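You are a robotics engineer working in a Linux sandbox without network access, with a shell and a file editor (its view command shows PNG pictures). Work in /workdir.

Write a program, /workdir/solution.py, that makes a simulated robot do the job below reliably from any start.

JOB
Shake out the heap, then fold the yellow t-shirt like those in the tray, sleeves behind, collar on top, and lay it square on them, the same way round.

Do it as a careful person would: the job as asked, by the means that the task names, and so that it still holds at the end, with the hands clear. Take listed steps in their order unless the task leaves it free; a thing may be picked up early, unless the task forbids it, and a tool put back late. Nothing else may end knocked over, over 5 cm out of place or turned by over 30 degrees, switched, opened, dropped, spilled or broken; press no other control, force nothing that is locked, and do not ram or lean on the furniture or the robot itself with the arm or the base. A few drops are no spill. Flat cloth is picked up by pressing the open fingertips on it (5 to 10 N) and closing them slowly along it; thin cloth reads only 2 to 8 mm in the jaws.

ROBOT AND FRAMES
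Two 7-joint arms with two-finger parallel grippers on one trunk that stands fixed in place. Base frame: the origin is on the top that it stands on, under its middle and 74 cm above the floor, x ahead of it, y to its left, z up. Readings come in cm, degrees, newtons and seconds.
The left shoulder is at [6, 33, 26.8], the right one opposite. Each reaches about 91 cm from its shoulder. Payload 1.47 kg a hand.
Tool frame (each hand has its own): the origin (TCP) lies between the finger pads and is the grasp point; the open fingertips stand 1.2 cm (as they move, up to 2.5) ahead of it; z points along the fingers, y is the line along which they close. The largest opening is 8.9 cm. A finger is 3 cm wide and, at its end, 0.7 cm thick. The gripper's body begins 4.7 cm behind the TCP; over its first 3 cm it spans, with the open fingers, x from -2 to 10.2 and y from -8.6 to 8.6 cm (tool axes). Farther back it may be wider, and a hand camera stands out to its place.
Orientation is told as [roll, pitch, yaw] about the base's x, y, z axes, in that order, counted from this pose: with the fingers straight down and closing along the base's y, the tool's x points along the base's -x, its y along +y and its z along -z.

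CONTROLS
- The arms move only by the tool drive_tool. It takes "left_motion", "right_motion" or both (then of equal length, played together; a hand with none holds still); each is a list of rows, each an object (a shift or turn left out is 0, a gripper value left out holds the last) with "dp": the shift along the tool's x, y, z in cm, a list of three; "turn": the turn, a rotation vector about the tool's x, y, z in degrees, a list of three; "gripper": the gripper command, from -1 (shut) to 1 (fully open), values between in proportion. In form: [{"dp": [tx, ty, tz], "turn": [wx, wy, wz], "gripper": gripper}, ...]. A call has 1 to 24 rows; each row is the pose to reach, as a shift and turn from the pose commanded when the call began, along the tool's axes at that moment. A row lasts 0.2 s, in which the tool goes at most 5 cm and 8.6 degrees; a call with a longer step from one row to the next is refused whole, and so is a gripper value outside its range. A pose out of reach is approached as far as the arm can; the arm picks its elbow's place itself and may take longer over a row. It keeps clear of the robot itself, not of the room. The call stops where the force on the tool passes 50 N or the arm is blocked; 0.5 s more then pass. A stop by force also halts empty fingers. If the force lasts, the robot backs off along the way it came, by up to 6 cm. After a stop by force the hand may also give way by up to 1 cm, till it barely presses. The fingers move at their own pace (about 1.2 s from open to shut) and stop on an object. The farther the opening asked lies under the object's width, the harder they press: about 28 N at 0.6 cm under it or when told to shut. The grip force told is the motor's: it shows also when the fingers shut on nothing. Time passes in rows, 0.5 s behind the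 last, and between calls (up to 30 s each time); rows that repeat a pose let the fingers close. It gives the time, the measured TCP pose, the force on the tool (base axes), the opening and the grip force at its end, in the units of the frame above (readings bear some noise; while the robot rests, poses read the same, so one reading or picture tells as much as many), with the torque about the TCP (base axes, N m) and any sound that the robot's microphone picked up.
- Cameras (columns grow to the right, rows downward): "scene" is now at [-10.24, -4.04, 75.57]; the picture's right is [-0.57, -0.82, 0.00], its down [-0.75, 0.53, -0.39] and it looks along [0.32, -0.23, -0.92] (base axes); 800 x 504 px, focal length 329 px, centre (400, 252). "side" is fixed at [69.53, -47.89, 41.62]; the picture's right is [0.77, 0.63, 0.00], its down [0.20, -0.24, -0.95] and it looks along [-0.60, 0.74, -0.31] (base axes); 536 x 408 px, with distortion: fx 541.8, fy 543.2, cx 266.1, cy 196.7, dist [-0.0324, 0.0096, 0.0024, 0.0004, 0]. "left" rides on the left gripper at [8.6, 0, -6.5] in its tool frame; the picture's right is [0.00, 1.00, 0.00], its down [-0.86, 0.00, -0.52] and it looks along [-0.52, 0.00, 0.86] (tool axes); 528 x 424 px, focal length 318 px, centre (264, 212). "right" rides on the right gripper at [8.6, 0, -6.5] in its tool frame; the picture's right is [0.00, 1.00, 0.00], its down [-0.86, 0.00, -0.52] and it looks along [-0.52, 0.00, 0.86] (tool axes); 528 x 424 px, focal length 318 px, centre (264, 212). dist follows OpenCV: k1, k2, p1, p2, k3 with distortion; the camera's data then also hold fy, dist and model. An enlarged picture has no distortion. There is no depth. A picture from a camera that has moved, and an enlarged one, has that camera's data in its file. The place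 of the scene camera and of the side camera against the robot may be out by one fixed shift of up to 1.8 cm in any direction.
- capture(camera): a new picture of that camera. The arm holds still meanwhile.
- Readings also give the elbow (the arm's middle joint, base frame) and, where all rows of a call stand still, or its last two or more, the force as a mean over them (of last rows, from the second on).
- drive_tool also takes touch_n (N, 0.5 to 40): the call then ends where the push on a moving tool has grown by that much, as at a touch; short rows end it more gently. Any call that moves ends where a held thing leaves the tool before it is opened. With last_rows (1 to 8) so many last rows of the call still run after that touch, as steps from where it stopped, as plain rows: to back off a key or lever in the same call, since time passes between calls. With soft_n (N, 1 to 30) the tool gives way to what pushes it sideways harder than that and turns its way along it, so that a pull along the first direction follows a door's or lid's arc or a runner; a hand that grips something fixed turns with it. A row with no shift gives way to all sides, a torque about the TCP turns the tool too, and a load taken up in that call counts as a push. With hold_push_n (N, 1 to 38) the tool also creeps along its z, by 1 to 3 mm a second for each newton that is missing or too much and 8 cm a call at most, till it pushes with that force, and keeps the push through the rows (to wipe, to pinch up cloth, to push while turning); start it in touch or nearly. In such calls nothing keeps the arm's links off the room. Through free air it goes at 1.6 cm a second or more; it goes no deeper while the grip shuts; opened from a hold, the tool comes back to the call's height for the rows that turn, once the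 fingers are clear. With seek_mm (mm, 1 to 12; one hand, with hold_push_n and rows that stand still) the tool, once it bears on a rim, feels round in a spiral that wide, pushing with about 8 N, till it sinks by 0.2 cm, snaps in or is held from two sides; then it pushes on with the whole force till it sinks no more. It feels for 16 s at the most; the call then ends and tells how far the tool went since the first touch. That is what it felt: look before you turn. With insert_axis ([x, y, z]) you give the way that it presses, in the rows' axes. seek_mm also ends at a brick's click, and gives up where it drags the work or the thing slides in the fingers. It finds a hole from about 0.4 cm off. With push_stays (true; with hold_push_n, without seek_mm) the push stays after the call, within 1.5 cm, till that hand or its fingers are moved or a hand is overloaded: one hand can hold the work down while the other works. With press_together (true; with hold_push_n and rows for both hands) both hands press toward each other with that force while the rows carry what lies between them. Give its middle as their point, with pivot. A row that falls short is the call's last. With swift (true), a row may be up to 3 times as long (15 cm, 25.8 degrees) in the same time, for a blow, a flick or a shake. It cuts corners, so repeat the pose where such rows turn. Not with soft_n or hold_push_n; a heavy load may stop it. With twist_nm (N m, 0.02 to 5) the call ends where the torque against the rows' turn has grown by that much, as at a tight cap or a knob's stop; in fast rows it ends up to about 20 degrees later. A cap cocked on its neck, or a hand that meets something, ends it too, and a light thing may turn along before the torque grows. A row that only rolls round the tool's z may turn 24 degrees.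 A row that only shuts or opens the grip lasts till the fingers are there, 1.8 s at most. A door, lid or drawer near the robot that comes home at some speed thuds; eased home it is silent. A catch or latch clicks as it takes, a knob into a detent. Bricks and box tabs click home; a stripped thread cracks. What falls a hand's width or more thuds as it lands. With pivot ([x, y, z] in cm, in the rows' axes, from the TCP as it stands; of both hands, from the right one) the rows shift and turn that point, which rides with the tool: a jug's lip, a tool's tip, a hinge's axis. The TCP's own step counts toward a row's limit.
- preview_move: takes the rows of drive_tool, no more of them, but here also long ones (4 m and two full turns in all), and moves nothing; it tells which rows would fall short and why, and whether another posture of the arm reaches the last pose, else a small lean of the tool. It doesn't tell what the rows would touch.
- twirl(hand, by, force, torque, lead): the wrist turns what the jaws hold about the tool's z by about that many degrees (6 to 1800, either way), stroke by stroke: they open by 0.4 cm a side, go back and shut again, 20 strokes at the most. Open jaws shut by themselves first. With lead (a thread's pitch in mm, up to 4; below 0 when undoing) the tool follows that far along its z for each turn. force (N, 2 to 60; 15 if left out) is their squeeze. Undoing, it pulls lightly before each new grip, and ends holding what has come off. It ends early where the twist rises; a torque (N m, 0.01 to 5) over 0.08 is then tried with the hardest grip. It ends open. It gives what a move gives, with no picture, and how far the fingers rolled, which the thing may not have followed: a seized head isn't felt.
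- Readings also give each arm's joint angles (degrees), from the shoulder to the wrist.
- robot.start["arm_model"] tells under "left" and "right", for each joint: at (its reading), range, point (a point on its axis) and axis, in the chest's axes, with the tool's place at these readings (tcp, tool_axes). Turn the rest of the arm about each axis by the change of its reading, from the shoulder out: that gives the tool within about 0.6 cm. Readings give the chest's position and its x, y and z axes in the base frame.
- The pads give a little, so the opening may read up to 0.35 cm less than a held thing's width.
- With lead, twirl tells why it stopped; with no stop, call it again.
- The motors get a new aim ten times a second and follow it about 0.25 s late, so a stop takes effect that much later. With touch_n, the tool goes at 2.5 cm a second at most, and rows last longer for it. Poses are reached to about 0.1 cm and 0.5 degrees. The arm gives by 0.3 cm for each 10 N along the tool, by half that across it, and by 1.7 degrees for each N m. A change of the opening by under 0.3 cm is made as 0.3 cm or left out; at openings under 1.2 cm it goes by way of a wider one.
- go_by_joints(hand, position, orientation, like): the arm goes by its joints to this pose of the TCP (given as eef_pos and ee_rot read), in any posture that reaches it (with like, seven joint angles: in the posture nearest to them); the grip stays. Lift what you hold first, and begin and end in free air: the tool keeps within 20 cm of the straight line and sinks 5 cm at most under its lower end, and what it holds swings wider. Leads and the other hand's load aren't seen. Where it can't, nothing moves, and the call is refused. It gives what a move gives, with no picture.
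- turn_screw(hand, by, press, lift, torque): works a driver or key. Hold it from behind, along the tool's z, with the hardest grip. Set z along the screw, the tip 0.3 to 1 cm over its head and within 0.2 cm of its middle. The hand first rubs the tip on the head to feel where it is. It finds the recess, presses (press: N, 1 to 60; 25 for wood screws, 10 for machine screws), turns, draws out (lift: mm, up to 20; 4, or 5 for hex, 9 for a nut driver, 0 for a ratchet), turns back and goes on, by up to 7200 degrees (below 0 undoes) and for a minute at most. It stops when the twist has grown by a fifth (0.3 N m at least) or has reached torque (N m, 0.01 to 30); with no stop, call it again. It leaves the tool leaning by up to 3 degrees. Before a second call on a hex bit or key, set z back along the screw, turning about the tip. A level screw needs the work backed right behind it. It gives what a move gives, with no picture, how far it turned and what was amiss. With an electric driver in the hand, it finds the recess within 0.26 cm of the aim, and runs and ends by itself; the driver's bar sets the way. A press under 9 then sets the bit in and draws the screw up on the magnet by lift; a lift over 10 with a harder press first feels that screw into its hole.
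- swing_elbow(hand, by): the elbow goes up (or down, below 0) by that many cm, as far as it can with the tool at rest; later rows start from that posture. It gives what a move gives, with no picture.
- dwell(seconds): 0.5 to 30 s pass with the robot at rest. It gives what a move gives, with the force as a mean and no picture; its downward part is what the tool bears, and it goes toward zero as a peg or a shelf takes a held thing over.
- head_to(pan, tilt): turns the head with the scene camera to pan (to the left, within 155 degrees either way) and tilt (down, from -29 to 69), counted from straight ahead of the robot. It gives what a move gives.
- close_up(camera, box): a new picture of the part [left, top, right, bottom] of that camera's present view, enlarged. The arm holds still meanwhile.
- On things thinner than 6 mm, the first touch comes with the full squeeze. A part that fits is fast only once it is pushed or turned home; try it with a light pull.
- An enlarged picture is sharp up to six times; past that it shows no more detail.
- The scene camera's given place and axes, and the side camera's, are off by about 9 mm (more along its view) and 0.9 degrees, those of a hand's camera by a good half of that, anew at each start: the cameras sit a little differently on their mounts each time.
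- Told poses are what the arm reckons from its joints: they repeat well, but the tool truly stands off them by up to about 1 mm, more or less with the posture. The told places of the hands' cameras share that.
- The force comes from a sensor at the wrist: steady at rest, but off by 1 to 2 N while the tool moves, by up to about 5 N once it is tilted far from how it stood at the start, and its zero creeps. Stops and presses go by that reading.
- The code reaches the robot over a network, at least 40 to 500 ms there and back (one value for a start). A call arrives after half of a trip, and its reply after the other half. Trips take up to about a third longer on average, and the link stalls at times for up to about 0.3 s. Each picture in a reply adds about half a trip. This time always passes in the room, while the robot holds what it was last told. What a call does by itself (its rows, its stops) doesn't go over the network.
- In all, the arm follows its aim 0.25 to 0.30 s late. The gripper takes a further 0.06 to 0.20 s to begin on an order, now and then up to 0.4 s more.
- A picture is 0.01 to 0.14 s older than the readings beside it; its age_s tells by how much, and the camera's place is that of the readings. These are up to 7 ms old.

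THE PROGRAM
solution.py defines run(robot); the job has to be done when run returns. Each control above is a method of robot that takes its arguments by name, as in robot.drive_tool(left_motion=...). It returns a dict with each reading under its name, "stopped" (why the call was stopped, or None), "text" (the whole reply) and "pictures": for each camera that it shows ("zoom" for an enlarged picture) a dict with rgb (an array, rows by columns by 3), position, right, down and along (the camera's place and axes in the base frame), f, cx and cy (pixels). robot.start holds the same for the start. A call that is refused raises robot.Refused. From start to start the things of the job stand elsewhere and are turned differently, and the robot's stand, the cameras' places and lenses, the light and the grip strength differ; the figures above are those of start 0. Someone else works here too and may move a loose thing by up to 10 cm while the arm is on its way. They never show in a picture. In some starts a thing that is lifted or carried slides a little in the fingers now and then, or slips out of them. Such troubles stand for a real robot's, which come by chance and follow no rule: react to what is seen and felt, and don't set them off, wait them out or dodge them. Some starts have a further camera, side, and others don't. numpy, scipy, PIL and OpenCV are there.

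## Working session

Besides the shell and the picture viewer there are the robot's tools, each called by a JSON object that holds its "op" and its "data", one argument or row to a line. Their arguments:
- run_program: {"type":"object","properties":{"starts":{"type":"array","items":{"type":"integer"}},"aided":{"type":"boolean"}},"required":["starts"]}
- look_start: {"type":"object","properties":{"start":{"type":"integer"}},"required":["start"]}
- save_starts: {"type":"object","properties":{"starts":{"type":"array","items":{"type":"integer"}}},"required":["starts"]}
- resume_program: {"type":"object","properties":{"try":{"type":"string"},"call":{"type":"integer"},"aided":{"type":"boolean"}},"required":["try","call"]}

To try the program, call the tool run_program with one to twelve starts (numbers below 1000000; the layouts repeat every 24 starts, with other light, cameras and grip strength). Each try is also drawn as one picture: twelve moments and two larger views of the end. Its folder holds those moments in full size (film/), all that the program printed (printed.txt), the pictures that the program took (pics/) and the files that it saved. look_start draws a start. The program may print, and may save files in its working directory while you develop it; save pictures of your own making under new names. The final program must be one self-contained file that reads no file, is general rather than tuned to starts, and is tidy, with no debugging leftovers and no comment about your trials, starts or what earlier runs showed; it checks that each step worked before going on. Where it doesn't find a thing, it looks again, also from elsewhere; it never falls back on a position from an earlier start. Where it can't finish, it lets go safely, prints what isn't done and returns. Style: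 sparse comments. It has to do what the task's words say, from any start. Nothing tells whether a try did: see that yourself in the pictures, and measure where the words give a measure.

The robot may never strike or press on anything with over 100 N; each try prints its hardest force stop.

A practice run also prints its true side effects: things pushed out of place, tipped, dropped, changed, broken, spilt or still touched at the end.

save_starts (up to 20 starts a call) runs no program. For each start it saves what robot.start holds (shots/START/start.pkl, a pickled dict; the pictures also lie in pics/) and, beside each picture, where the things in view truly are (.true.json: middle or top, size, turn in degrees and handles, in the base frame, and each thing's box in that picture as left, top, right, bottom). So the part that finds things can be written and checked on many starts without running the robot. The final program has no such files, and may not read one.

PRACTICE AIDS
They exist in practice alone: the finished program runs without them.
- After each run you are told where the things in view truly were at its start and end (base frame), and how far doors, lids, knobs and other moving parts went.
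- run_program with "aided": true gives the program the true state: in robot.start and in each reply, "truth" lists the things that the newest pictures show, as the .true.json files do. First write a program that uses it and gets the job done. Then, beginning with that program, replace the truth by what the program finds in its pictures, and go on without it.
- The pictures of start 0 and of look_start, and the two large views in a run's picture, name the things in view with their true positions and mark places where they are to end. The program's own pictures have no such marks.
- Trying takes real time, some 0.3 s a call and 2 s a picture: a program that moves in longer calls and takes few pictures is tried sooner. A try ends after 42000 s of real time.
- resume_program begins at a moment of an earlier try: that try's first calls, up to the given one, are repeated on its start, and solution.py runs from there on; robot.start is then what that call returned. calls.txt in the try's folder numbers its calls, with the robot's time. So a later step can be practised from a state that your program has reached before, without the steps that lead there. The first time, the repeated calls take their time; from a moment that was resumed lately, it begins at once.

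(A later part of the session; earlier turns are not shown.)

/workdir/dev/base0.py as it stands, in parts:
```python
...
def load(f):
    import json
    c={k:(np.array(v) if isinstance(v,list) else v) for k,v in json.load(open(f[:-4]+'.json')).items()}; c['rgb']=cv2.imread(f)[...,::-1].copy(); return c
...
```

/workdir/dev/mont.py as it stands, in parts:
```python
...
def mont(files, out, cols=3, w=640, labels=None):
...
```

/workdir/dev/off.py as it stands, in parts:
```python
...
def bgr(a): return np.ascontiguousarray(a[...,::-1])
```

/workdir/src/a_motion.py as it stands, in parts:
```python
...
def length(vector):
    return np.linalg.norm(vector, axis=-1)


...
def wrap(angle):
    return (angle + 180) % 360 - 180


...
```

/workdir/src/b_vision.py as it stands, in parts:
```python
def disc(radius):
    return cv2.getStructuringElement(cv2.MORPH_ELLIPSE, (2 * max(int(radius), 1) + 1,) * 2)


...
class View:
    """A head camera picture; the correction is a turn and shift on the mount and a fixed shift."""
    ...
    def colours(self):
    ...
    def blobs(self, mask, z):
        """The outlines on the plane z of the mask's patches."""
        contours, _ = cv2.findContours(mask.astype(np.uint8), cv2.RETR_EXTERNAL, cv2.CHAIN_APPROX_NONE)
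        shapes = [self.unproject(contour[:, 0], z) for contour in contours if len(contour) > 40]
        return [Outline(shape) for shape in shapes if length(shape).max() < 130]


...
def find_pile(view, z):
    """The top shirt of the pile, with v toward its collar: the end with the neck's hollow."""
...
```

```bash
cd /workdir && cat src/b_vision.py
```

```text
def disc(radius):
    return cv2.getStructuringElement(cv2.MORPH_ELLIPSE, (2 * max(int(radius), 1) + 1,) * 2)


def grid(x_range, y_range, step):
    return np.stack(np.meshgrid(np.arange(*x_range, step), np.arange(*y_range, step), indexing="ij"), -1)


def lifted(xy, z):
    xy = np.asarray(xy, float)
    return np.concatenate([xy, np.full(xy.shape[:-1] + (1,), float(z))], -1)


class Frame:
    """A frame on the table: v runs along the given bearing, u to the right of it."""

    def __init__(self, origin, angle):
        self.origin, self.angle = np.array(origin, float), float(angle)
        self.u, self.v = direction(angle - 90), direction(angle)

    def place(self, uv):
        return self.origin + np.asarray(uv, float) @ np.array([self.u, self.v])

    def local(self, xy):
        return (np.asarray(xy) - self.origin) @ np.array([self.u, self.v]).T

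    def moved(self, along, across=0.0):
        return Frame(self.place((across, along)), self.angle)

    def toward(self, other, share):
        return Frame(self.origin + share * (other.origin - self.origin), self.angle + share * (other.angle - self.angle))


class View:
    """A head camera picture; the correction is a turn and shift on the mount and a fixed shift."""

    def __init__(self, picture, correction, gains=1.0):
        self.picture, self.gains = picture, gains
        axes = np.array([picture[key] for key in ("right", "down", "along")]).T
        self.axes = axes @ Rotation.from_rotvec(correction[:3], degrees=True).as_matrix()
        self.position = picture["position"] + axes @ correction[3:6] + correction[6:]
        self.focal, self.centre = picture["f"], np.array([picture["cx"], picture["cy"]])

    @property
    def rgb(self):
        return (self.picture["rgb"] * self.gains / 255).astype(np.float32)

    def project(self, points):
        local = (np.asarray(points, float) - self.position) @ self.axes
        return self.centre + self.focal * local[..., :2] / np.maximum(local[..., 2:], 1.0)

    def unproject(self, pixels, z):
        rays = lifted((np.asarray(pixels) - self.centre) / self.focal, 1) @ self.axes.T
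        return (self.position + rays * (z - self.position[2]) / np.minimum(rays[..., 2:], -0.01))[..., :2]

    def scale(self, point):
        return self.focal / ((np.asarray(point) - self.position) @ self.axes[:, 2])

    def sample(self, image, points, outside=0.0):
        pixels = self.project(points)
        return ndimage.map_coordinates(image.astype(np.float32), [pixels[..., 1], pixels[..., 0]],
                                       order=1, cval=outside)

    def colours(self):
        hue, saturation, value = cv2.split(cv2.cvtColor(cv2.GaussianBlur(self.rgb, (0, 0), 1), cv2.COLOR_RGB2HSV))
        lit = value > 0.12
        return {"yellow": lit & (hue > 37) & (hue < 68) & (saturation > 0.35) & (hue + 30 * saturation > 60),
                "shaded": lit & (hue > 31) & (hue < 68) & (hue + 30 * saturation > 56) & (saturation > 0.35),
                "green": lit & (hue > 85) & (hue < 175) & (saturation > 0.12),
                "blue": lit & (hue > 190) & (hue < 250) & (saturation > 0.25),
                "red": lit & ((hue < 14) | (hue > 345)) & (saturation > 0.65)}

    def blobs(self, mask, z):
        """The outlines on the plane z of the mask's patches."""
        contours, _ = cv2.findContours(mask.astype(np.uint8), cv2.RETR_EXTERNAL, cv2.CHAIN_APPROX_NONE)
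        shapes = [self.unproject(contour[:, 0], z) for contour in contours if len(contour) > 40]
        return [Outline(shape) for shape in shapes if length(shape).max() < 130]


class Outline:
    """A closed anticlockwise curve on the table, evenly sampled."""
    STEP = 0.25

    def __init__(self, points, smooth=1.0):
        points = np.asarray(points, float)
        area = cv2.contourArea(points.astype(np.float32), oriented=True)
        closed = np.vstack([points, points[:1]])[::1 if area > 0 else -1]
        run = np.r_[0, np.cumsum(length(np.diff(closed, axis=0)))]
        marks = np.linspace(0, run[-1], max(int(run[-1] / self.STEP), 8), endpoint=False)
        even = np.stack([np.interp(marks, run, column) for column in closed.T], -1)
        self.points = ndimage.gaussian_filter1d(even, smooth, axis=0, mode="wrap")
        self.area = abs(area)
        moments = cv2.moments(self.points.astype(np.float32))
        self.centre = np.array([moments["m10"], moments["m01"]]) / max(moments["m00"], 1e-6)
        self.normals = self.outward(0.75)
        self.tree = cKDTree(self.points)

    def ahead(self, distance):
        return np.roll(self.points, -int(round(distance / self.STEP)), axis=0)

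    def outward(self, span):
        return unit(self.ahead(span) - self.ahead(-span))[:, ::-1] * (1, -1)

    def bends(self, span):
        """The turn at each point, positive at outer corners."""
        return wrap(bearing(self.ahead(span) - self.points) - bearing(self.points - self.ahead(-span)))

    def outside(self, points):
        """Signed distance, positive outside."""
        distance, index = self.tree.query(points)
        return distance * np.sign(np.sum((points - self.points[index]) * self.normals[index], -1) + 1e-9)


class Head:
    def __init__(self, arms):
        self.arms = arms
        self.correction, self.gains = np.zeros(9), np.ones(3)
        self.sightings = []
        self.aim = self.wide = None

    def view(self, picture):
        return View(picture, self.correction, self.gains)

    def look(self, pan=0.0, tilt=62.0):
        if self.aim != (pan, tilt):
            self.arms.call("head_to", pan=float(pan), tilt=float(tilt))
            self.aim = (pan, tilt)
        self.wide = self.arms.call("capture", camera="scene")["pictures"]["scene"]
        return self.view(self.wide)

    def zoom(self, points, border):
        """An enlarged view of the points with a border in cm."""
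        view, points = self.view(self.wide), np.atleast_2d(points)
        size = np.array(self.wide["rgb"].shape[1::-1])
        pixels = view.project(points)
        extent = np.ptp(pixels, axis=0) + 2 * border * view.scale(points.mean(0))
        half = size * np.clip((extent / size).max(), 1 / 5.5, 0.98) / 2
        middle = np.clip((pixels.min(0) + pixels.max(0)) / 2, half, size - half)
        box = [int(edge) for edge in (*(middle - half), *(middle + half))]
        return self.view(self.arms.call("close_up", camera="scene", box=box)["pictures"]["zoom"])

    def balance_white(self):
        """Takes the white of the robot's own shoulders as neutral."""
        view = View(self.wide, self.correction)
        spots = np.vstack([lifted(grid((-2, 2), (-2, 2), 0.25).reshape(-1, 2) + SHOULDER[hand][:2], 30)
                           for hand in HANDS])
        white = np.array([np.median(view.sample(channel, spots)) for channel in cv2.split(view.rgb)])
        self.gains = np.clip(white.mean() / np.maximum(white, 0.01), 0.8, 1.25)

    def sight_fingertips(self, hand):
        """Finds the shut black fingertips and refits the camera's correction to all sightings."""
        at = self.arms.at(hand)
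        view = self.zoom(at_tips(at)[:3], 7)
        pixel = find_fingertips(view, at)
        if pixel is not None:
            self.sightings.append((view.picture, at_tips(at)[:3], pixel))
            self.correction = least_squares(lambda guess: np.r_[self.misses(guess).ravel() / 0.1, guess / 1.5],
                                            self.correction, loss="soft_l1").x

    def misses(self, correction):
        views = [(View(picture, correction), tip, pixel) for picture, tip, pixel in self.sightings]
        return np.array([(view.project(tip) - pixel) / view.scale(tip) for view, tip, pixel in views])


def find_fingertips(view, at):
    tip = at_tips(at)[:3]
    scale, expected = view.scale(tip), view.project(tip)
    reach = int(4 * scale)

    def silhouette(back):
        corners = [(x * wide, y * thick, z) for x in (-1, 1) for y in (-1, 1)
                   for wide, thick, z in ((1.3, 0.6, 0), (1.55, 0.7, -0.3), (1.55, 0.7, -back))]
        pixels = view.project(tip + np.array(corners) @ tool_axes(at).T) - expected + reach
        hull = cv2.convexHull(np.round(16 * pixels).astype(np.int32))
        return cv2.fillConvexPoly(np.zeros((2 * reach + 1,) * 2, np.uint8), hull, 1, shift=4)

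    inner = silhouette(1.5)
    rim = cv2.dilate(inner, disc(0.5 * scale)) & ~silhouette(5.0)
    brightness = np.log(np.maximum(view.rgb.max(-1), 0.12))
    contrast = cv2.filter2D(np.minimum(brightness, np.log(0.3)), -1, rim / rim.sum() - inner / inner.sum())
    rows, columns = np.indices(contrast.shape)
    contrast[np.hypot(columns - expected[0], rows - expected[1]) > 4.5 * scale] = 0
    _, best, _, pixel = cv2.minMaxLoc(contrast)
    return np.array(pixel, float) if best > 0.4 else None


class Table:
    """The top's front and side edges, and the tray as an obstacle."""

    def __init__(self, view):
        rgb = cv2.GaussianBlur(view.rgb, (0, 0), 1)
        warmth = np.log(np.maximum(rgb[..., 0] - rgb[..., 2], 0.04))

        def edge(angle, span):
            distances = np.arange(25, 110, 0.5)
            lines = Frame((0, 0), angle).place(grid(span, (25, 110), 0.5))
            values = view.sample(warmth, lifted(lines, 0), np.nan)
            drops = ndimage.correlate1d(values, np.array([1, 2, 3, 4, 0, -4, -3, -2, -1]) / 10, axis=1)
            drop = np.percentile(np.nan_to_num(drops), 35, axis=0)
            found = np.flatnonzero((drop > 0.17) & (drop == ndimage.maximum_filter1d(drop, 21)))
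            return (distances[found[0]], drop[found[0]]) if len(found) else (110.0, 0.0)

        angle = max(np.arange(-30, 31, 1.0), key=lambda a: edge(a, (-28, 28))[1] - edge(a, (-28, 28))[0] / 50)
        self.frame = Frame((0, 0), angle)
        self.front = edge(angle, (-28, 28))[0]
        self.left = edge(angle + 90, (24, self.front - 1))[0]
        self.right = edge(angle - 90, (1 - self.front, -24))[0]
        self.pile = None

    def inside(self, xy):
        u, v = np.moveaxis(self.frame.local(xy), -1, 0)
        return np.min([self.front - v, self.right - u, self.left + u], axis=0)

    def clear(self, xy):
        """Distance from the tray, the arms' feet and the mast's foot."""
        xy = np.asarray(xy, float)
        beyond = np.abs(self.pile.frame.local(xy)) - self.pile.size / 2 - 3.8
        tray = length(np.maximum(beyond, 0)) + np.minimum(beyond.max(-1), 0)
        return np.min([tray, length(xy) - 5] + [length(xy - SHOULDER[hand][:2]) - 6.5 for hand in HANDS], axis=0)


class Packet:
    """The rectangle round a folded shirt; v points to the end nearest the given bearing."""

    def __init__(self, outline, near):
        def bulk(angle):
            sides = np.abs(outline.normals @ direction(angle)) < 0.3
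            base = outline.normals @ direction(angle) < -0.95
            return wrap(4 * (bearing(outline.outward(2.5)[sides | base]) - angle)) / 4

        angle = cv2.minAreaRect(outline.points.astype(np.float32))[2]
        angle += 90 * round(wrap(near - angle) / 90)
        for _ in range(2):
            off = np.sort(bulk(angle))
            angle += off[len(off) // 5:len(off) - len(off) // 5].mean() if len(off) else 0
        local = Frame((0, 0), angle).local(outline.points)
        self.frame = Frame(Frame((0, 0), angle).place((local.min(0) + local.max(0)) / 2), angle)
        self.size = np.ptp(local, axis=0)
        self.outline = outline
        self.fill = outline.area / self.size.prod()


def find_pile(view, z):
    """The top shirt of the pile, with v toward its collar: the end with the neck's hollow."""
    mask = cv2.morphologyEx(view.colours()["green"].astype(np.uint8), cv2.MORPH_OPEN, disc(1))
    for outline in view.blobs(cv2.morphologyEx(mask, cv2.MORPH_CLOSE, disc(2)), z):
        _, size, angle = cv2.minAreaRect(outline.points.astype(np.float32))
        if min(size) > 14 and max(size) < 32 and outline.area > 0.75 * np.prod(size) and length(outline.centre) < 80:
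            def hollow(packet):
                end = np.stack([np.linspace(-0.45, 0.45, 19), np.full(19, 0.5)], -1) * packet.size
                return outline.outside(packet.frame.place(end)).mean()
            lengthwise = angle + (90 if size[1] > size[0] else 0)
            return max((Packet(outline, lengthwise + turn) for turn in (0, 180)), key=hollow)
    return None


def find_shirt(view, table, z=0.6):
    colours = view.colours()
    scale = view.scale((30, 0, 0))
    sure = cv2.morphologyEx(colours["yellow"].astype(np.uint8), cv2.MORPH_OPEN, disc(0.4 * scale))
    near = cv2.distanceTransform(1 - sure, cv2.DIST_L2, 3) < 2.5 * scale
    yellow = near & (colours["shaded"] | colours["blue"] | colours["red"])
    yellow = cv2.morphologyEx(yellow.astype(np.uint8), cv2.MORPH_CLOSE, disc(0.25 * scale))
    yellow = cv2.morphologyEx(yellow, cv2.MORPH_OPEN, disc(0.25 * scale))
    found = [outline for outline in view.blobs(yellow, z) if outline.area > 80 and table.inside(outline.centre) > -8]

    def solid(outline):
        inner = outline.centre + np.multiply.outer((0.2, 0.4, 0.6), outline.points - outline.centre)
        return view.sample(sure, lifted(inner, z)).mean()

    return max((outline for outline in found if solid(outline) > 0.4), key=lambda o: o.area, default=None)


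def hemmed(view, outline, z=0.6):
    """For each outline point, how clearly a stitch line runs along the edge a hem's width inside."""
    depths = np.arange(0.3, 2.8, 0.05)
    points = outline.points[:, None] - outline.outward(1.0)[:, None] * depths[:, None]
    profile = view.sample(np.log(view.rgb[..., :2].mean(-1) + 0.02), lifted(points, z))
    profile = ndimage.gaussian_filter(profile, (1.2, 1.0), mode=("wrap", "nearest"))
    groove = np.minimum(profile[:, :-12], profile[:, 12:]) - profile[:, 6:-6]
    depth = groove[:, 6:32].max(1)
    stitched = (depth > 0.07) & (depth < 0.45) & (np.abs(outline.bends(1.0)) < 35)
    return ndimage.uniform_filter1d(stitched.astype(float), 21, mode="wrap")


HALF_SHIRT = np.array([(0, 0), (15.9, 0), (15.9, 27.5), (18.9, 26), (24.5, 35.2), (13.4, 40.6),
                       (6.2, 43), (4.8, 44), (0, 42)])
BODY, CUFF, HEM_GRIP, FOLD_SLACK, HALF_FOLD = 15.7, (22.5, 32.0), 13.5, 0.55, 35.5
SHIRT = Outline(np.vstack([HALF_SHIRT, HALF_SHIRT[-2:0:-1] * (-1, 1)])).points[::4]


def fit_shirt(outline, table, frame, model=SHIRT):
    """Slides the model onto the outline; gives its frame and each model point's distance."""
    for limit in np.geomspace(8, 0.7, 30):
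        points = frame.place(model)
        distance, index = outline.tree.query(points)
        weight = (table.inside(points) > 0) / (1 + (distance / limit) ** 2) + 1e-6
        normals, arms = outline.normals[index], points - frame.origin
        slopes = np.c_[normals, np.radians(arms[:, 0] * normals[:, 1] - arms[:, 1] * normals[:, 0])]
        gaps = np.sum((outline.points[index] - points) * normals, -1)
        step = np.linalg.lstsq(slopes * weight[:, None], gaps * weight, rcond=1e-3)[0]
        frame = Frame(frame.origin + step[:2], frame.angle + step[2])
    points = frame.place(model)
    return frame, np.abs(outline.outside(points)) * (table.inside(points) > 0)
```

```bash
cd /workdir && cat src/c_moves.py
```

```text
class Grip:
    """A pinch at the cloth's edge: one finger stays on the cloth, the other sweeps the edge in."""

    def __init__(self, edge, normal, depth=2.3, lean=4.0, z=0.7):
        self.normal, self.lean, self.z = unit(normal), lean, z
        self.point = np.asarray(edge) - depth * self.normal
        self.opening = depth + 2.2

    def headings(self, hand):
        middle = azimuth(hand, self.point)
        turns = wrap(bearing(self.normal) + np.array([90, -90]) - middle)
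        return middle + turns[np.abs(turns) < 160]

    def descent(self, heading):
        xy = self.point + self.normal * self.opening / 2
        return [pose(xy, self.z + height, heading, self.lean * self.normal, self.opening) for height in (9, 2, 0.7, 0)]


class Move:
    """Grips, and stages of fingertip poses to follow from them, whose headings count from the grips'."""

    def __init__(self, grips, *stages):
        self.grips, self.stages = grips, stages

    def strain(self):
        """A quick guess at how awkward the move is."""
        total = 0.0
        for hand, grip in self.grips.items():
            points = np.array([grip.point] + [stage[hand][-1][XY] for stage in self.stages])
            radius, angle = length(points - SHOULDER[hand][:2]), np.abs(azimuth(hand, points))
            shadow = np.minimum(22 - np.abs(angle - 108), radius - 24)
            total += np.max(np.maximum([22 - radius, (radius - 68) / 2, (angle - 172) / 4, shadow / 3], 0) ** 2)
        return total

    def route(self, starts=None):
        """Without starts the way to the grips is left out, for a quick look ahead."""
        def posture(hand, heading):
            descent = self.grips[hand].descent(heading)
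            onward = [altered(tip, heading=tip[HEADING] + heading) for stage in self.stages for tip in stage[hand]]
            if starts is None:
                return Posture(hand, descent[::3] + onward[::-2][::-1])
            start = at_tips(starts[hand])
            return Posture(hand, [start] + swing(hand, start, descent[0]) + descent[1:] + onward)

        counts = [9] + [len(next(iter(stage.values()))) for stage in self.stages]
        choices = [[posture(hand, heading) for heading in grip.headings(hand)] for hand, grip in self.grips.items()]
        idle = starts or {hand: rest_pose(hand) for hand in HANDS}
        return min((Route(idle, dict(zip(self.grips, postures)), counts) for postures in itertools.product(*choices)),
                   key=lambda route: route.cost)


def easiest(moves, starts=None):
    """The best of the moves, and its route."""
    limit = min(move.strain() for move in moves) + 40
    return min(((move, move.route(starts)) for move in moves if move.strain() < limit), key=lambda pair: pair[1].cost)


def shared(grips):
    """Both ways to share two grips between the hands."""
    return [dict(zip(HANDS, order)) for order in (grips, grips[::-1])]


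def between(left, right):
    """The frame midway between the hands, with u toward the right one."""
    return Frame((left + right) / 2, wrap(bearing(right - left) + 90))


def fold_arc(start, end, height):
    """The way of an edge that is folded over from start to end."""
    shares = np.linspace(0, 1, 9)[1:]
    rise = 0.37 * length(end - start) * np.abs(np.sin(np.pi * shares)) ** 0.9 * (1 - 0.3 * shares)
    return [pose(start + share * (end - start), 0.7 + share * (height - 0.7) + z, 0) for share, z in zip(shares, rise)]


# Distance from the end and height, as shares of the hanging length, that lay cloth down without a ruck.
LAYING = np.array([(1, 1.02), (0.78, 0.82), (0.52, 0.55), (0.28, 0.28), (0.1, 0.09), (0, 0)])
SHAKING = np.array([(8, -3), (8, -3), (-4, 1), (-4, 1)] * 2 + [(0, 0)] * 2)


class Hanger:
    """Two hands that hold cloth which hangs down from them by drop."""

    def __init__(self, points, width, drop):
        self.points, self.width, self.drop = points, width, drop
        self.frame = between(points["left"], points["right"])
        self.height = drop + 8

    def ways(self, stations):
        """Each station is a frame, a distance along its v and a height."""
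        return {hand: [pose(frame.place((-SIDE[hand] * self.width / 2, along)), z, frame.angle - self.frame.angle)
                       for frame, along, z in stations] for hand in HANDS}

    def lift(self, goal):
        """Up from the table to the goal, the hands drawing apart or together on the way."""
        spread = length(self.points["left"] - self.points["right"])
        tips = {hand: [] for hand in HANDS}
        for far, high in ((0.08, 0.2), (0.25, 0.5), (0.5, 0.8), (0.75, 0.95), (1, 1)):
            frame = self.frame.toward(goal, far)
            for hand in HANDS:
                xy = frame.place((-SIDE[hand] * (spread + far * (self.width - spread)) / 2, 0))
                tips[hand].append(pose(xy, high * self.height, frame.angle - self.frame.angle))
        return tips

    def peel(self, trail):
        """Up and over the cloth, which trails along the frame's v or against it."""
        return self.ways([(self.frame, trail * along * self.drop, high * self.height)
                          for along, high in ((0.05, 0.14), (0.3, 0.38), (0.68, 0.68), (0.8, 1))])

    def travel(self, start, goal):
        return self.ways([(start.toward(goal, share), 0, self.height) for share in (0.25, 0.5, 0.75, 1)])

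    def shake(self, frame):
        return self.ways([(frame, along, self.height + up) for along, up in SHAKING])

    def lay(self, goal, trail, z=1.0):
        return self.ways([(goal, trail * along, z + up) for along, up in LAYING * self.drop])


def hem_grips(shirt):
    return [Grip(shirt.place((side * HEM_GRIP, 0)), -shirt.v) for side in (-1, 1)]


def side_folds(shirt, side, crease, hem=(BODY, 0.0), cuff=CUFF):
    """Hem corner and cuff draw the side taut and fold it onto the back."""
    def stages(grip, height):
        u, v = shirt.local(grip.point)
        return fold_arc(grip.point, shirt.place((2 * side * (crease + FOLD_SLACK) - u, v)), height)

    outward = side * shirt.u
    grips = [Grip(shirt.place((side * hem[0], hem[1] + 3)), outward), Grip(shirt.place((side * cuff[0], cuff[1])), outward)]
    return [Move(hands, {hand: stages(grip, 1.9 if grip is grips[0] else 2.6) for hand, grip in hands.items()})
            for hands in shared(grips)]


def half_folds(shirt, crease):
    grips = [Grip(shirt.place((side * (crease - 2.5), 0)), -shirt.v, 2.6, 8) for side in (-1, 1)]
    return [Move(hands, {hand: fold_arc(grip.point, grip.point + HALF_FOLD * shirt.v, 3) for hand, grip in hands.items()})
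            for hands in shared(grips)]


def stackings(edge, width, pile):
    """The packet, face down with its fold at the frame edge, is taken there and laid over onto the pile."""
    moves = []
    for hands in shared([Grip(edge.place((side * (width / 2 - 2.3), 0)), -edge.v, 4, 8, 0.9) for side in (-1, 1)]):
        hanger = Hanger({hand: grip.point for hand, grip in hands.items()}, width - 4.4, 21)
        trail = np.sign(hanger.frame.v @ edge.v)
        goal = Frame(pile.frame.place((0, 3 - pile.size[1] / 2)), wrap(pile.frame.angle + 90 + 90 * trail))
        moves.append(Move(hands, hanger.peel(trail),
                          hanger.travel(hanger.frame.moved(0.8 * trail * hanger.drop), goal.moved(-trail * hanger.drop)),
                          hanger.lay(goal, -trail, pile.top + 1.8)))
    return moves
```

```bash
cd /workdir && sed -n '/^class Handler/,/^def experiment/p' runs/020_start9/solution.py | head -230
```

```text
class Handler:
    """Takes hold of cloth, moves it and lets it go."""

    def __init__(self, arms):
        self.arms = arms

    def holds(self, hand):
        return self.arms.opening[hand] < 1 and self.arms.width(hand) > 0.1

    def take(self, grips, *stages):
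        """Pinches the cloth and gives the ways for the stages that follow."""
        route = plan_hold(grips, stages, self.arms.poses())
        print("take margin", route.margin)  # DEV
        if route.margin < 0:
            raise Setback("the cloth is out of reach")
        self.arms.follow(route.stages[0], 8.0)
        closing = {}
        for hand, grip in grips.items():
            at = self.arms.at(hand)
            shut = at_tips(altered(at_tips(at), xy=grip.point, opening=0), -1)
            closing[hand] = [at + share * (altered(shut, z=at[Z]) - at) for share in np.r_[0, np.linspace(0, 1, 7)]]
        self.arms.follow(closing, hold_push_n=6)
        self.check(grips)
        return route.stages[1:]

    def check(self, hands):
        if not all(self.holds(hand) for hand in hands):
            raise Setback("the cloth is not in the fingers")

    def carry(self, ways, step=4.0, **options):
        self.arms.follow(ways, step, **options)
        self.check(ways)

    def route(self, tips):
        """Ways for fingertip poses whose headings count from the present ones."""
        starts = self.arms.poses()
        route = Route(starts, {hand: [altered(tip, heading=tip[HEADING] + starts[hand][HEADING]) for tip in way]
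                               for hand, way in tips.items()})
        print("route margin", route.margin)  # DEV
        return route.stages[0]

    def release(self, wipes):
        """Opens the fingers and strokes the pinched edge out along the given shifts."""
        tips = {}
        for hand, wipe in wipes.items():
            tip, opening = self.arms.tip(hand), self.arms.width(hand) + 1.9
            tips[hand] = [pose(tip[XY] + far * np.asarray(wipe), tip[Z] + up, 0, opening=opening)
                          for far, up in ((0, 0.3), (0, 0.6), (0.6, 1), (1, 3.3), (1, 11))]
        self.arms.follow(self.route(tips))



import time, pickle, sys
np.set_printoptions(suppress=True, precision=1, linewidth=200)
class Logged:
    def __init__(s, robot):
        s.r=robot; s.start=robot.start; s.Refused=robot.Refused; s.n=0; s.t0=time.time(); s.tr=None
    def __getattr__(s, name):
        def f(**k):
            s.n+=1
            try: o=getattr(s.r,name)(**k)
            except s.Refused as e:
                print(s.n,name,'REFUSED',e); raise
            ex={a:b for a,b in k.items() if not a.endswith('_motion') and a not in('like','position','orientation')}
            nr=[len(b) for a,b in k.items() if a.endswith('_motion')]
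            print('#%d'%s.n,name,nr[:1],ex,'T%.0f'%(time.time()-s.t0),'t',o.get('t'),o.get('stopped') or '',o['text'][:260] if name=='preview_move' else '',flush=True)
            if 'left_eef_pos' in o:
                for h in HANDS:
                    if h+'_motion' in k or k.get('hand')==h:
                        print('    ',h[0],*[o[h+q] for q in('_eef_pos','_ee_rot','_ft_force','_width','_finger_force')],np.round(o[h+'_joint angles']).astype(int))
                for l in o['text'].split('\n'):
                    if not l.startswith(('t:','left_','right_','chest','head','left joints','right joints')): print('     !',l[:300])
            for t in o.get('truth',[]):
                if 'yellow' in t['name'] and name=='drive_tool':
                    q=str([t.get(a) for a in('own_corners','neck','lies_open','top_z')])
                    if q!=s.tr: print('     T',q)
                    s.tr=q
            for c,p in o.get('pictures',{}).items():
                d=dict(p); d['rgb']=cv2.imencode('.png',p['rgb'])[1]; d['truth']=o.get('truth'); d['fix']=globals().get('FIX',lambda:None)()
                pickle.dump(d,open('p%03d.pkl'%s.n,'wb'))
            return o
        return f
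IDS= {(310.5, 36.24): 3, (335.4, 42.67): 23, (359.7, 39.59): 33, (353.2, 43.93): 8, (309.8, 43.03): 5, (355.2, 43.81): 17, (347.7, 43.71): 265, (328.5, 35.55): 169, (332.8, 41.41): 21, (371.3, 36.52): 217, (325.2, 44.05): 9, (388.2, 37.26): 2, (353.4, 43.7): 145, (302.9, 36.91): 81, (381.5, 34.25): 57, (412.9, 42.54): 11, (311.4, 36.66): 25, (322.6, 37.37): 13, (389.4, 47.05): 6, (408.9, 47.06): 14, (299.2, 41.3): 19, (340.2, 36.88): 97, (349.5, 45.41): 49, (381.6, 35.42): 193, (411.6, 35.76): 7, (329.3, 46.13): 0, (339.7, 36.54): 121, (340.2, 36.56): 22, (308.6, 42.3): 20, (312.3, 43.81): 10, (319.6, 36.17): 18, (333.8, 43.47): 15, (385.4, 41.7): 12, (318.1, 42.42): 16, (374.0, 43.7): 4, (299.7, 35.81): 73, (351.4, 42.16): 1, (339.2, 35.13): 241}
def start_id(robot): return min(IDS.items(),key=lambda kv:abs(kv[0][0]-robot.start['pictures']['scene']['f'])+abs(kv[0][1]-robot.start['left_eef_pos'][0]))[1]
CAL9=[-0.291, 0.653, 0.377, -0.071, -0.108, 0.199, 0.189, 0.071, -0.124]
def setup(robot,cal):
    a=Arms(robot); H=Head(a); globals()['FIX']=lambda:(H.correction,H.gains)
    a.park(); H.look(); H.balance_white(); H.correction=np.array(cal)
    T=Table(H.view(H.wide)); T.front=77; return a,H,T,Handler(a)
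def see(a,H,T,park=HANDS,z=.6):
    a.park(park); o=find_shirt(H.look(),T); v=H.zoom(lifted(o.points,0),4); return find_shirt(v,T,z)
def experiment(robot):
```

```bash
cd /workdir && for f in dev/build.sh dev/hook.py dev/off.py dev/lay.py dev/prim.py dev/show.py dev/log.sh dev/mont.py dev/ids.py dev/e3.py dev/e5.py dev/e8.py; do echo "## $f"; cat $f; done; ls shots shots/0 shots/0/* | head -80; ls pics | head
```

```text
## dev/build.sh
#!/bin/bash
# build.sh [experiment file]; without one, builds the clean program
cd /workdir
if [ -z "$1" ]; then cat src/*.py | grep -v "# DEV" > solution.py; else
(cat src/*.py dev/hook.py; python3 dev/ids.py; cat "$@"; cat <<'X'

def run(robot):
    out=sys.stdout; sys.stdout=open('log.txt','w',buffering=1)
    try: experiment(Logged(robot))
    except Exception:
        import traceback; traceback.print_exc(file=sys.stdout)
    sys.stdout.close(); sys.stdout=out
X
) > solution.py; fi
python3 -c "import ast;ast.parse(open('solution.py').read())"
## dev/hook.py

import time, pickle, sys
np.set_printoptions(suppress=True, precision=1, linewidth=200)
class Logged:
    def __init__(s, robot):
        s.r=robot; s.start=robot.start; s.Refused=robot.Refused; s.n=0; s.t0=time.time(); s.tr=None
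    def __getattr__(s, name):
        def f(**k):
            s.n+=1
            try: o=getattr(s.r,name)(**k)
            except s.Refused as e:
                print(s.n,name,'REFUSED',e); raise
            ex={a:b for a,b in k.items() if not a.endswith('_motion') and a not in('like','position','orientation')}
            nr=[len(b) for a,b in k.items() if a.endswith('_motion')]
            print('#%d'%s.n,name,nr[:1],ex,'T%.0f'%(time.time()-s.t0),'t',o.get('t'),o.get('stopped') or '',o['text'][:260] if name=='preview_move' else '',flush=True)
            if 'left_eef_pos' in o:
                for h in HANDS:
                    if h+'_motion' in k or k.get('hand')==h:
                        print('    ',h[0],*[o[h+q] for q in('_eef_pos','_ee_rot','_ft_force','_width','_finger_force')],np.round(o[h+'_joint angles']).astype(int))
                for l in o['text'].split('\n'):
                    if not l.startswith(('t:','left_','right_','chest','head','left joints','right joints')): print('     !',l[:300])
            for t in o.get('truth',[]):
                if 'yellow' in t['name'] and name=='drive_tool':
                    q=str([t.get(a) for a in('own_corners','neck','lies_open','top_z')])
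                    if q!=s.tr: print('     T',q)
                    s.tr=q
            for c,p in o.get('pictures',{}).items():
                d=dict(p); d['rgb']=cv2.imencode('.png',p['rgb'])[1]; d['truth']=o.get('truth'); d['fix']=globals().get('FIX',lambda:None)()
                pickle.dump(d,open('p%03d.pkl'%s.n,'wb'))
            return o
        return f
## dev/off.py
import glob, pickle, sys, os
sys.path.insert(0,'/workdir/dev')
for _f in sorted(glob.glob('/workdir/src/*.py')): exec(compile(open(_f).read(),_f,'exec'))
from mont import mont
np.set_printoptions(suppress=True, precision=2, linewidth=200)
def P(run,n):
    d=pickle.load(open(f'/workdir/runs/{run}/p%03d.pkl'%n,'rb')); d['rgb']=cv2.imdecode(d['rgb'],1); return d
def pics(run): return sorted(int(os.path.basename(f)[1:4]) for f in glob.glob(f'/workdir/runs/{run}/p[0-9]*.pkl'))
def bgr(a): return np.ascontiguousarray(a[...,::-1])
## dev/lay.py
import json
class Obj: pass
def layout(n):
    t=json.load(open(sorted(glob.glob(f'/workdir/shots/{n}/pics/*scene*.true.json'))[0]))
    t=t if isinstance(t,list) else t.get('things',t)
    g=[x for x in t if 'green' in x['name']][0]; p=Obj(); p.frame=Frame(g['centre'][:2],g['yaw']+90); p.size=np.array([18.9,22.9]); p.top=4.7
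    return p
## dev/prim.py
CAL9=[-0.291, 0.653, 0.377, -0.071, -0.108, 0.199, 0.189, 0.071, -0.124]
def setup(robot,cal):
    a=Arms(robot); H=Head(a); globals()['FIX']=lambda:(H.correction,H.gains)
    a.park(); H.look(); H.balance_white(); H.correction=np.array(cal)
    T=Table(H.view(H.wide)); T.front=77; return a,H,T,Handler(a)
def see(a,H,T,park=HANDS,z=.6):
    a.park(park); o=find_shirt(H.look(),T); v=H.zoom(lifted(o.points,0),4); return find_shirt(v,T,z)
## dev/show.py
# show.py run [cols width] n n n   -> view/a.jpg ; negative n counts from the end
exec(open('/workdir/dev/off.py').read())
run=sys.argv[1]; cols=int(sys.argv[2]); w=int(sys.argv[3]); al=pics(run)
ns=[int(x) for x in sys.argv[4:]] or al
ns=[al[n] if n<0 else n for n in ns]
mont([bgr(P(run,n)['rgb']) for n in ns],'/workdir/view/a.jpg',cols,w,[str(n) for n in ns])
## dev/log.sh
#!/bin/bash
# short log of the newest (or given) run
R=${1:-$(ls -t /workdir/runs | head -1)}; echo $R
grep -v "capture\|close_up\|head_to\|go_by_joints\|^     [lr] " /workdir/runs/$R/log.txt | sed "s/drive_tool//; s/{'swift': True}/S/" | cut -c1-${2:-150}
## dev/mont.py
import sys, cv2, numpy as np
def mont(files, out, cols=3, w=640, labels=None):
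    ims=[]
    for i,f in enumerate(files):
        im=cv2.imread(f) if isinstance(f,str) else f
        h=int(im.shape[0]*w/im.shape[1])
        im=cv2.resize(im,(w,h),interpolation=cv2.INTER_AREA)
        t=labels[i] if labels else (f[-30:] if isinstance(f,str) else str(i))
        cv2.putText(im,t,(4,16),0,0.5,(0,0,0),3); cv2.putText(im,t,(4,16),0,0.5,(255,255,255),1)
        ims.append(im)
    H=max(i.shape[0] for i in ims)
    ims=[np.pad(i,((0,H-i.shape[0]),(0,0),(0,0))) for i in ims]
    while len(ims)%cols: ims.append(np.zeros_like(ims[0]))
    cv2.imwrite(out,np.vstack([np.hstack(ims[i:i+cols]) for i in range(0,len(ims),cols)]))
if __name__=='__main__':
    mont(sys.argv[4:],sys.argv[1],int(sys.argv[2]),int(sys.argv[3]))
## dev/ids.py
import pickle,glob,os
ids={}
for f in glob.glob('/workdir/shots/*/start.pkl'):
    d=pickle.load(open(f,'rb')); c=d['pictures']['scene']
    ids[(float(c['f']),d['left_eef_pos'][0])]=int(f.split('/')[-2])
print('IDS=',ids)
print("def start_id(robot): return min(IDS.items(),key=lambda kv:abs(kv[0][0]-robot.start['pictures']['scene']['f'])+abs(kv[0][1]-robot.start['left_eef_pos'][0]))[1]")
## dev/e3.py
def plan(half,hd):
    F0=Frame((42,18),0); F1=Frame((42,8),-20); F2=Frame((35,30),-90)
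    up=seq([pair(F0,half,6,15,hd),pair(F0,half,6,32,hd),pair(F1,half,0,50,hd)])
    sh=seq([pair(F1,half,v,z,hd) for v,z in((0,50),(7,46),(7,46),(-3,51),(-3,51),(7,46),(7,46),(0,50),(0,50),(0,50))])
    lay=seq([pair(Frame((39,-2),-55),half,0,48,hd),pair(F2,half,46,46,hd),pair(F2,half,36,37,hd,10),pair(F2,half,14,12,hd,25),pair(F2,half,6,4,hd,30),pair(F2,half,1.5,1.2,hd,30)])
    return up,sh,lay
def experiment(robot):
    a,H,T=setup(robot,CAL9)
    n=np.array([-1.,0]); hd={'left':90,'right':90}
    G={'left':(edge_pose((41.4,34.2-2.2),n,hd['left']),n),'right':(edge_pose((41.5,2.6+2.2),n,hd['right']),n)}
    approach(a,G); pinch(a,G)
    up,sh,lay=plan(13.7,hd)
    go(a,up,6); H.look(); go(a,sh,12); H.look(); go(a,lay)
    release(a,HANDS); o=see(a,H,T)
    F,d=fit_shirt(o,T,Frame((35,30),-90)); print('fit',F.origin,F.angle,d.mean(),d.max())
    a.call('dwell',seconds=.5)
## dev/e5.py
def body(cut):
    P=np.array(SHIRT); P=P[(np.abs(P[:,0])<12.5)|(P[:,1]<24)]
    P[:,0]=np.clip(P[:,0],*cut); return P
def half(F):
    G={h:Grip(F.place((u,0)),-F.v,3,1.0) for h,u in(('left',-6.5),('right',6.5))}
    return G,[{h:fold_arc(G[h].point,G[h].point+36*F.v,4) for h in G}]
def experiment(robot):
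    a,H,T,K=setup(robot,CAL9); o=see(a,H,T); F=Frame((35,30),-90); cut=[-30,30]
    for s,shift in((-1,(10,4)),(1,(-2,0))):
        F,d=fit_shirt(o,T,F,body(cut)); L=F.local(o.points); L=L[L[:,1]>24]; c=L[np.argmax(L@(s,0))]; print('fit',F.origin,F.angle,d.mean(),d.max(),c); n=s*F.u
        G={'left':Grip(F.place((s*15.6,2.5)),n),'right':Grip(F.place(c+((0,1.5) if s<0 else (-.3,-1.5))),n)}
        pull={h:[pose(G[h].point+np.array(shift)*t,z,0) for t,z in((.1,1.2),(.5,1.2),(1,1.0))] for h in G}
        K.carry(K.take(G,pull)[0],2.5)
        o=see(a,H,T,()); F,d=fit_shirt(o,T,Frame(F.origin+shift,F.angle),body(cut)); print('fit',F.origin,F.angle,d.mean(),d.max())
        tips={}
        for h in HANDS:
            p=a.tip(h)[XY]; u,v=F.local(p); print(u,v); tips[h]=fold_arc(p,F.place((s*20-u,v)),1.9 if s<0 or h=='left' else 3)
        K.carry(K.route(tips)); K.release({h:-4*n for h in HANDS}); o=see(a,H,T); cut[s>0]=s*9.4
    F,d=fit_shirt(o,T,F,body(cut)); print('fit',F.origin,F.angle,d.mean(),d.max())
    a.call('dwell',seconds=.5)
    G,st=half(F); K.carry(K.take(G,*st)[0]); K.release({h:4*F.v for h in HANDS}); o=see(a,H,T)
    a.call('dwell',seconds=.5)
## dev/e8.py
def experiment(robot):
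    a,H,T,K=setup(robot,CAL9)
    if robot.start['t']<135:
        F=Frame((42.6,35),-90.1)
        G={h:Grip(F.place((u,0)),-F.v,2.6,0.8,9) for h,u in(('left',-6.8),('right',6.8))}
        K.carry(K.take(G,{h:fold_arc(G[h].point,G[h].point+33.8*F.v,3) for h in G})[0]); K.release({h:2.5*F.v for h in HANDS})
    o=see(a,H,T,z=2); a.call('dwell',seconds=.5)
    pk=Packet(o,-90); print('packet',pk.frame.origin,pk.frame.angle,pk.size,pk.fill)
    pile=find_pile(H.view(H.wide),4.4); pile=find_pile(H.zoom(lifted(pile.outline.points,4),6),4.4); print('pile',pile.frame.origin,pile.frame.angle,pile.size)
    P=pile.frame; turn=wrap(P.angle+180-pk.frame.angle); Lh=20.5; G={}; up={}; lay={}; mid={}; U=7.3
    for h in HANDS:
        g=G[h]=Grip(pk.frame.place((-U*SIDE[h],-pk.size[1]/2)),-pk.frame.v,4,0.9,8); end=P.place((U*SIDE[h],-pile.size[1]/2+3))
        up[h]=[pose(g.point-g.normal*b,z,0) for b,z in((1,4),(6,11),(14,20),(16,30))]
        l=[pose(end+P.v*b*Lh,4.7+1.8+z*Lh,turn,-P.v*l) for b,z,l in((1,1.2,0),(1,.95,0),(.78,.8,0),(.52,.56,0),(.28,.3,0),(.1,.1,0),(0,0,0))]; lay[h]=l[1:]; mid[h]=l[0]
    c0=(up['left'][-1][XY]+up['right'][-1][XY])/2; c1=(mid['left'][XY]+mid['right'][XY])/2
    mid={h:[pose(Frame(c0+(c1-c0)*t,pk.frame.angle+turn*t).place((-U*SIDE[h],0)),31,turn*t) for t in(.25,.5,.75,1)] for h in HANDS}
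    u,m,l=K.take(G,up,mid,lay)
    K.carry(u,4); a.call('capture',camera='side')
    K.carry(m,4); H.zoom(a.tip('right')[:3]-(0,0,10),20); K.carry(l,2.5)
    K.release({h:-3*P.v for h in HANDS}); a.park(); H.look(); H.zoom(lifted(pile.outline.points,4),6)
    print([t for t in a.call('dwell',seconds=.5)['truth'] if 'yellow' in t['name']])
shots/0/start.pkl

shots:
0
1
10
11
12
121
13
14
145
15
16
169
17
18
19
193
2
20
21
217
22
23
241
25
265
3
33
4
49
5
57
6
7
73
8
81
9
97

shots/0:
pics
start.pkl

shots/0/pics:
000_left.json
000_left.png
000_left.true.json
000_right.json
000_right.png
000_right.true.json
000_scene.json
000_scene.png
000_scene.true.json
000_side.json
000_side.png
000_side.true.json
```

```bash
cd /workdir && cat shots/0/pics/000_scene.true.json; echo; for n in $(seq 0 23); do python3 - <<E
import json,glob
o=[]
for f in glob.glob('shots/$n/pics/*.true.json'):
    t=json.load(open(f)); t=t if isinstance(t,list) else t.get('things',t)
    for x in t: 
        if 'scene' in f: o.append((x['name'][:14],x.get('centre') or x.get('middle') or x.get('top'),x.get('yaw',x.get('turn'))))
print($n,o)
E
done
```

```text
{"time_s": 0.0, "things": [{"name": "yellow t-shirt", "centre": [9.1, -15.7, 3.2], "corners": [[13.5, -5.9, 0.2], [-0.9, -22.8, 0.4], [4.0, -25.8, 0.4], [20.8, -10.9, 0.8]], "top_z": 11.1, "own_corners": [[9.5, -23.6, 0.1], [8.6, -16.4, 0.1], [18.9, -10.8, 0.1], [1.4, -21.2, 0.1]], "lies_open": 0.2, "neck": [11.3, -7.3, 0.5], "box": [342, 256, 441, 331]}]}
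0 [('yellow t-shirt', [9.1, -15.7, 3.2], None)]
1 [('yellow t-shirt', [14.1, -15.7, 3.2], None)]
2 [('yellow t-shirt', [14.1, -15.7, 3.2], None)]
3 [('yellow t-shirt', [40.7, 9.1, 3.2], None), ('folded green t', [45.3, -28.7, 3.6], 66.0)]
4 [('yellow t-shirt', [14.1, -15.7, 3.2], None)]
5 [('yellow t-shirt', [14.1, -15.7, 3.2], None)]
6 [('yellow t-shirt', [14.1, -15.7, 3.2], None)]
7 [('yellow t-shirt', [14.1, -15.7, 3.2], None)]
8 [('yellow t-shirt', [14.1, -15.7, 3.2], None)]
9 [('yellow t-shirt', [50.7, 9.1, 3.2], None), ('folded green t', [54.1, -27.3, 3.6], 65.0)]
10 [('yellow t-shirt', [14.1, -15.7, 3.2], None)]
11 [('yellow t-shirt', [14.1, -15.7, 3.2], None)]
12 [('yellow t-shirt', [14.1, -15.7, 3.2], None)]
13 [('yellow t-shirt', [14.1, -15.7, 3.2], None)]
14 [('yellow t-shirt', [14.1, -15.7, 3.2], None)]
15 [('yellow t-shirt', [14.1, -15.7, 3.2], None)]
16 [('yellow t-shirt', [9.1, -15.7, 3.2], None)]
17 [('yellow t-shirt', [14.1, -15.7, 3.2], None)]
18 [('yellow t-shirt', [40.7, 9.1, 3.2], None)]
19 [('yellow t-shirt', [19.1, -15.7, 3.2], None)]
20 [('yellow t-shirt', [41.3, 10.9, 3.2], None), ('folded green t', [40.1, -29.8, 3.6], 111.0)]
21 [('yellow t-shirt', [14.1, -15.7, 3.2], None)]
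22 [('yellow t-shirt', [59.1, -20.7, 3.2], None), ('folded green t', [31.4, -22.1, 3.6], 14.0), ('folded blue t-', [30.5, -22.2, 1.5], 11.0), ('clothes tray', [31.2, -22.4, 1.3], -78.0)]
23 [('yellow t-shirt', [14.1, -15.7, 3.2], None)]
```

View /workdir/start0/pics/000_scene.png

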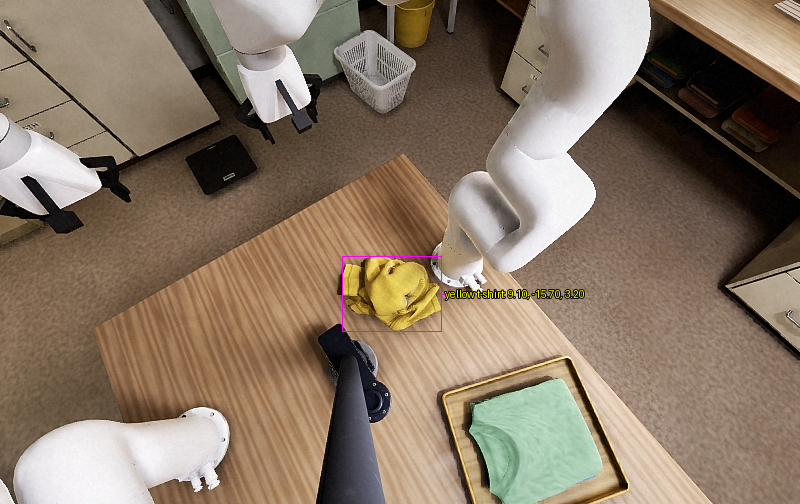

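```bash
cd /workdir && cat > /tmp/a.py <<'E'
exec(open('/workdir/dev/off.py').read())
ims=[]
for n in range(24):
    d=pickle.load(open(f'/workdir/shots/{n}/start.pkl','rb')); p=d['pictures']['scene']
    v=View(p,np.zeros(9)); k=find_pile(v,4.4)
    g=v.blobs(cv2.morphologyEx(v.colours()['green'].astype(np.uint8),cv2.MORPH_OPEN,disc(2)),4.4)
    print(n, None if k is None else (k.frame.origin,round(wrap(k.frame.angle)),k.size), [(o.centre,round(o.area)) for o in g if length(o.centre)<70])
    ims.append(bgr(p['rgb']))
mont(ims,'/workdir/view/a.jpg',6,330)
E
python3 /tmp/a.py; ls runs/008_start1; cat runs/008_start1/log.txt | head -60 | cut -c1-200
```

```text
0 (array([-31.27, -19.63]), 72, array([18.07, 21.48])) [(array([-31.25, -19.86]), 350)]
1 (array([-21.82, -21.19]), 98, array([17.54, 21.55])) [(array([-20.7, -22.3]), 300)]
2 (array([-23.69, -20.11]), 114, array([17.56, 21.42])) [(array([-22.35, -20.84]), 296)]
3 (array([ 46.71, -30.64]), 155, array([18.18, 23.96])) [(array([ 46.87, -30.69]), 396)]
4 None [(array([-18.73, -20.31]), 125)]
5 (array([-24.96, -21.7 ]), 96, array([17.63, 21.02])) [(array([-24.89, -21.85]), 340)]
6 None [(array([-24.26, -25.29]), 219)]
7 None [(array([-25.  , -22.25]), 190)]
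8 (array([-19.61, -19.79]), 94, array([17.69, 21.33])) [(array([-19.55, -19.9 ]), 348)]
9 (array([ 54.18, -26.26]), 156, array([17.55, 22.76])) [(array([ 54.23, -26.29]), 361)]
10 (array([-24.81, -21.22]), 92, array([14.22, 22.73])) [(array([-24.43, -22.03]), 245)]
11 (array([-21.93, -22.22]), 92, array([17.98, 21.68])) [(array([-21.75, -22.51]), 345)]
12 (array([-15.08, -22.81]), 96, array([17.68, 21.44])) [(array([-15.03, -22.94]), 349)]
13 (array([-26.64, -18.1 ]), 111, array([18.41, 22.09])) [(array([-25.88, -18.67]), 343)]
14 (array([-17.05, -24.95]), 89, array([17.66, 21.72])) [(array([-16.32, -25.91]), 318)]
15 None [(array([-24.49, -22.71]), 236)]
16 (array([-22.1 , -21.64]), 81, array([17.57, 21.24])) [(array([-22.08, -21.79]), 343)]
17 None [(array([-16.29, -21.92]), 88)]
18 (array([ 42.32, -31.79]), 170, array([17.89, 22.36])) [(array([ 42.41, -31.87]), 358)]
19 (array([-24.26, -14.8 ]), 110, array([17.88, 21.44])) [(array([-23.76, -15.12]), 339)]
20 (array([ 42.03, -29.82]), -159, array([19.26, 22.08])) [(array([ 42.11, -29.93]), 374)]
21 None [(array([-16.36, -18.98]), 154)]
22 (array([ 33.12, -23.47]), 104, array([18.09, 22.21])) [(array([ 33.11, -23.63]), 368)]
23 (array([-27.41, -17.41]), 116, array([17.53, 21.32])) [(array([-26.29, -17.92]), 308)]
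calls.txt
film
film.png
p004.pkl
p007.pkl
p008.pkl
p011.pkl
p012.pkl
p015.pkl
p018.pkl
p019.pkl
pics
printed.txt
rec.pkl
solution.pycat: runs/008_start1/log.txt: No such file or directory
```

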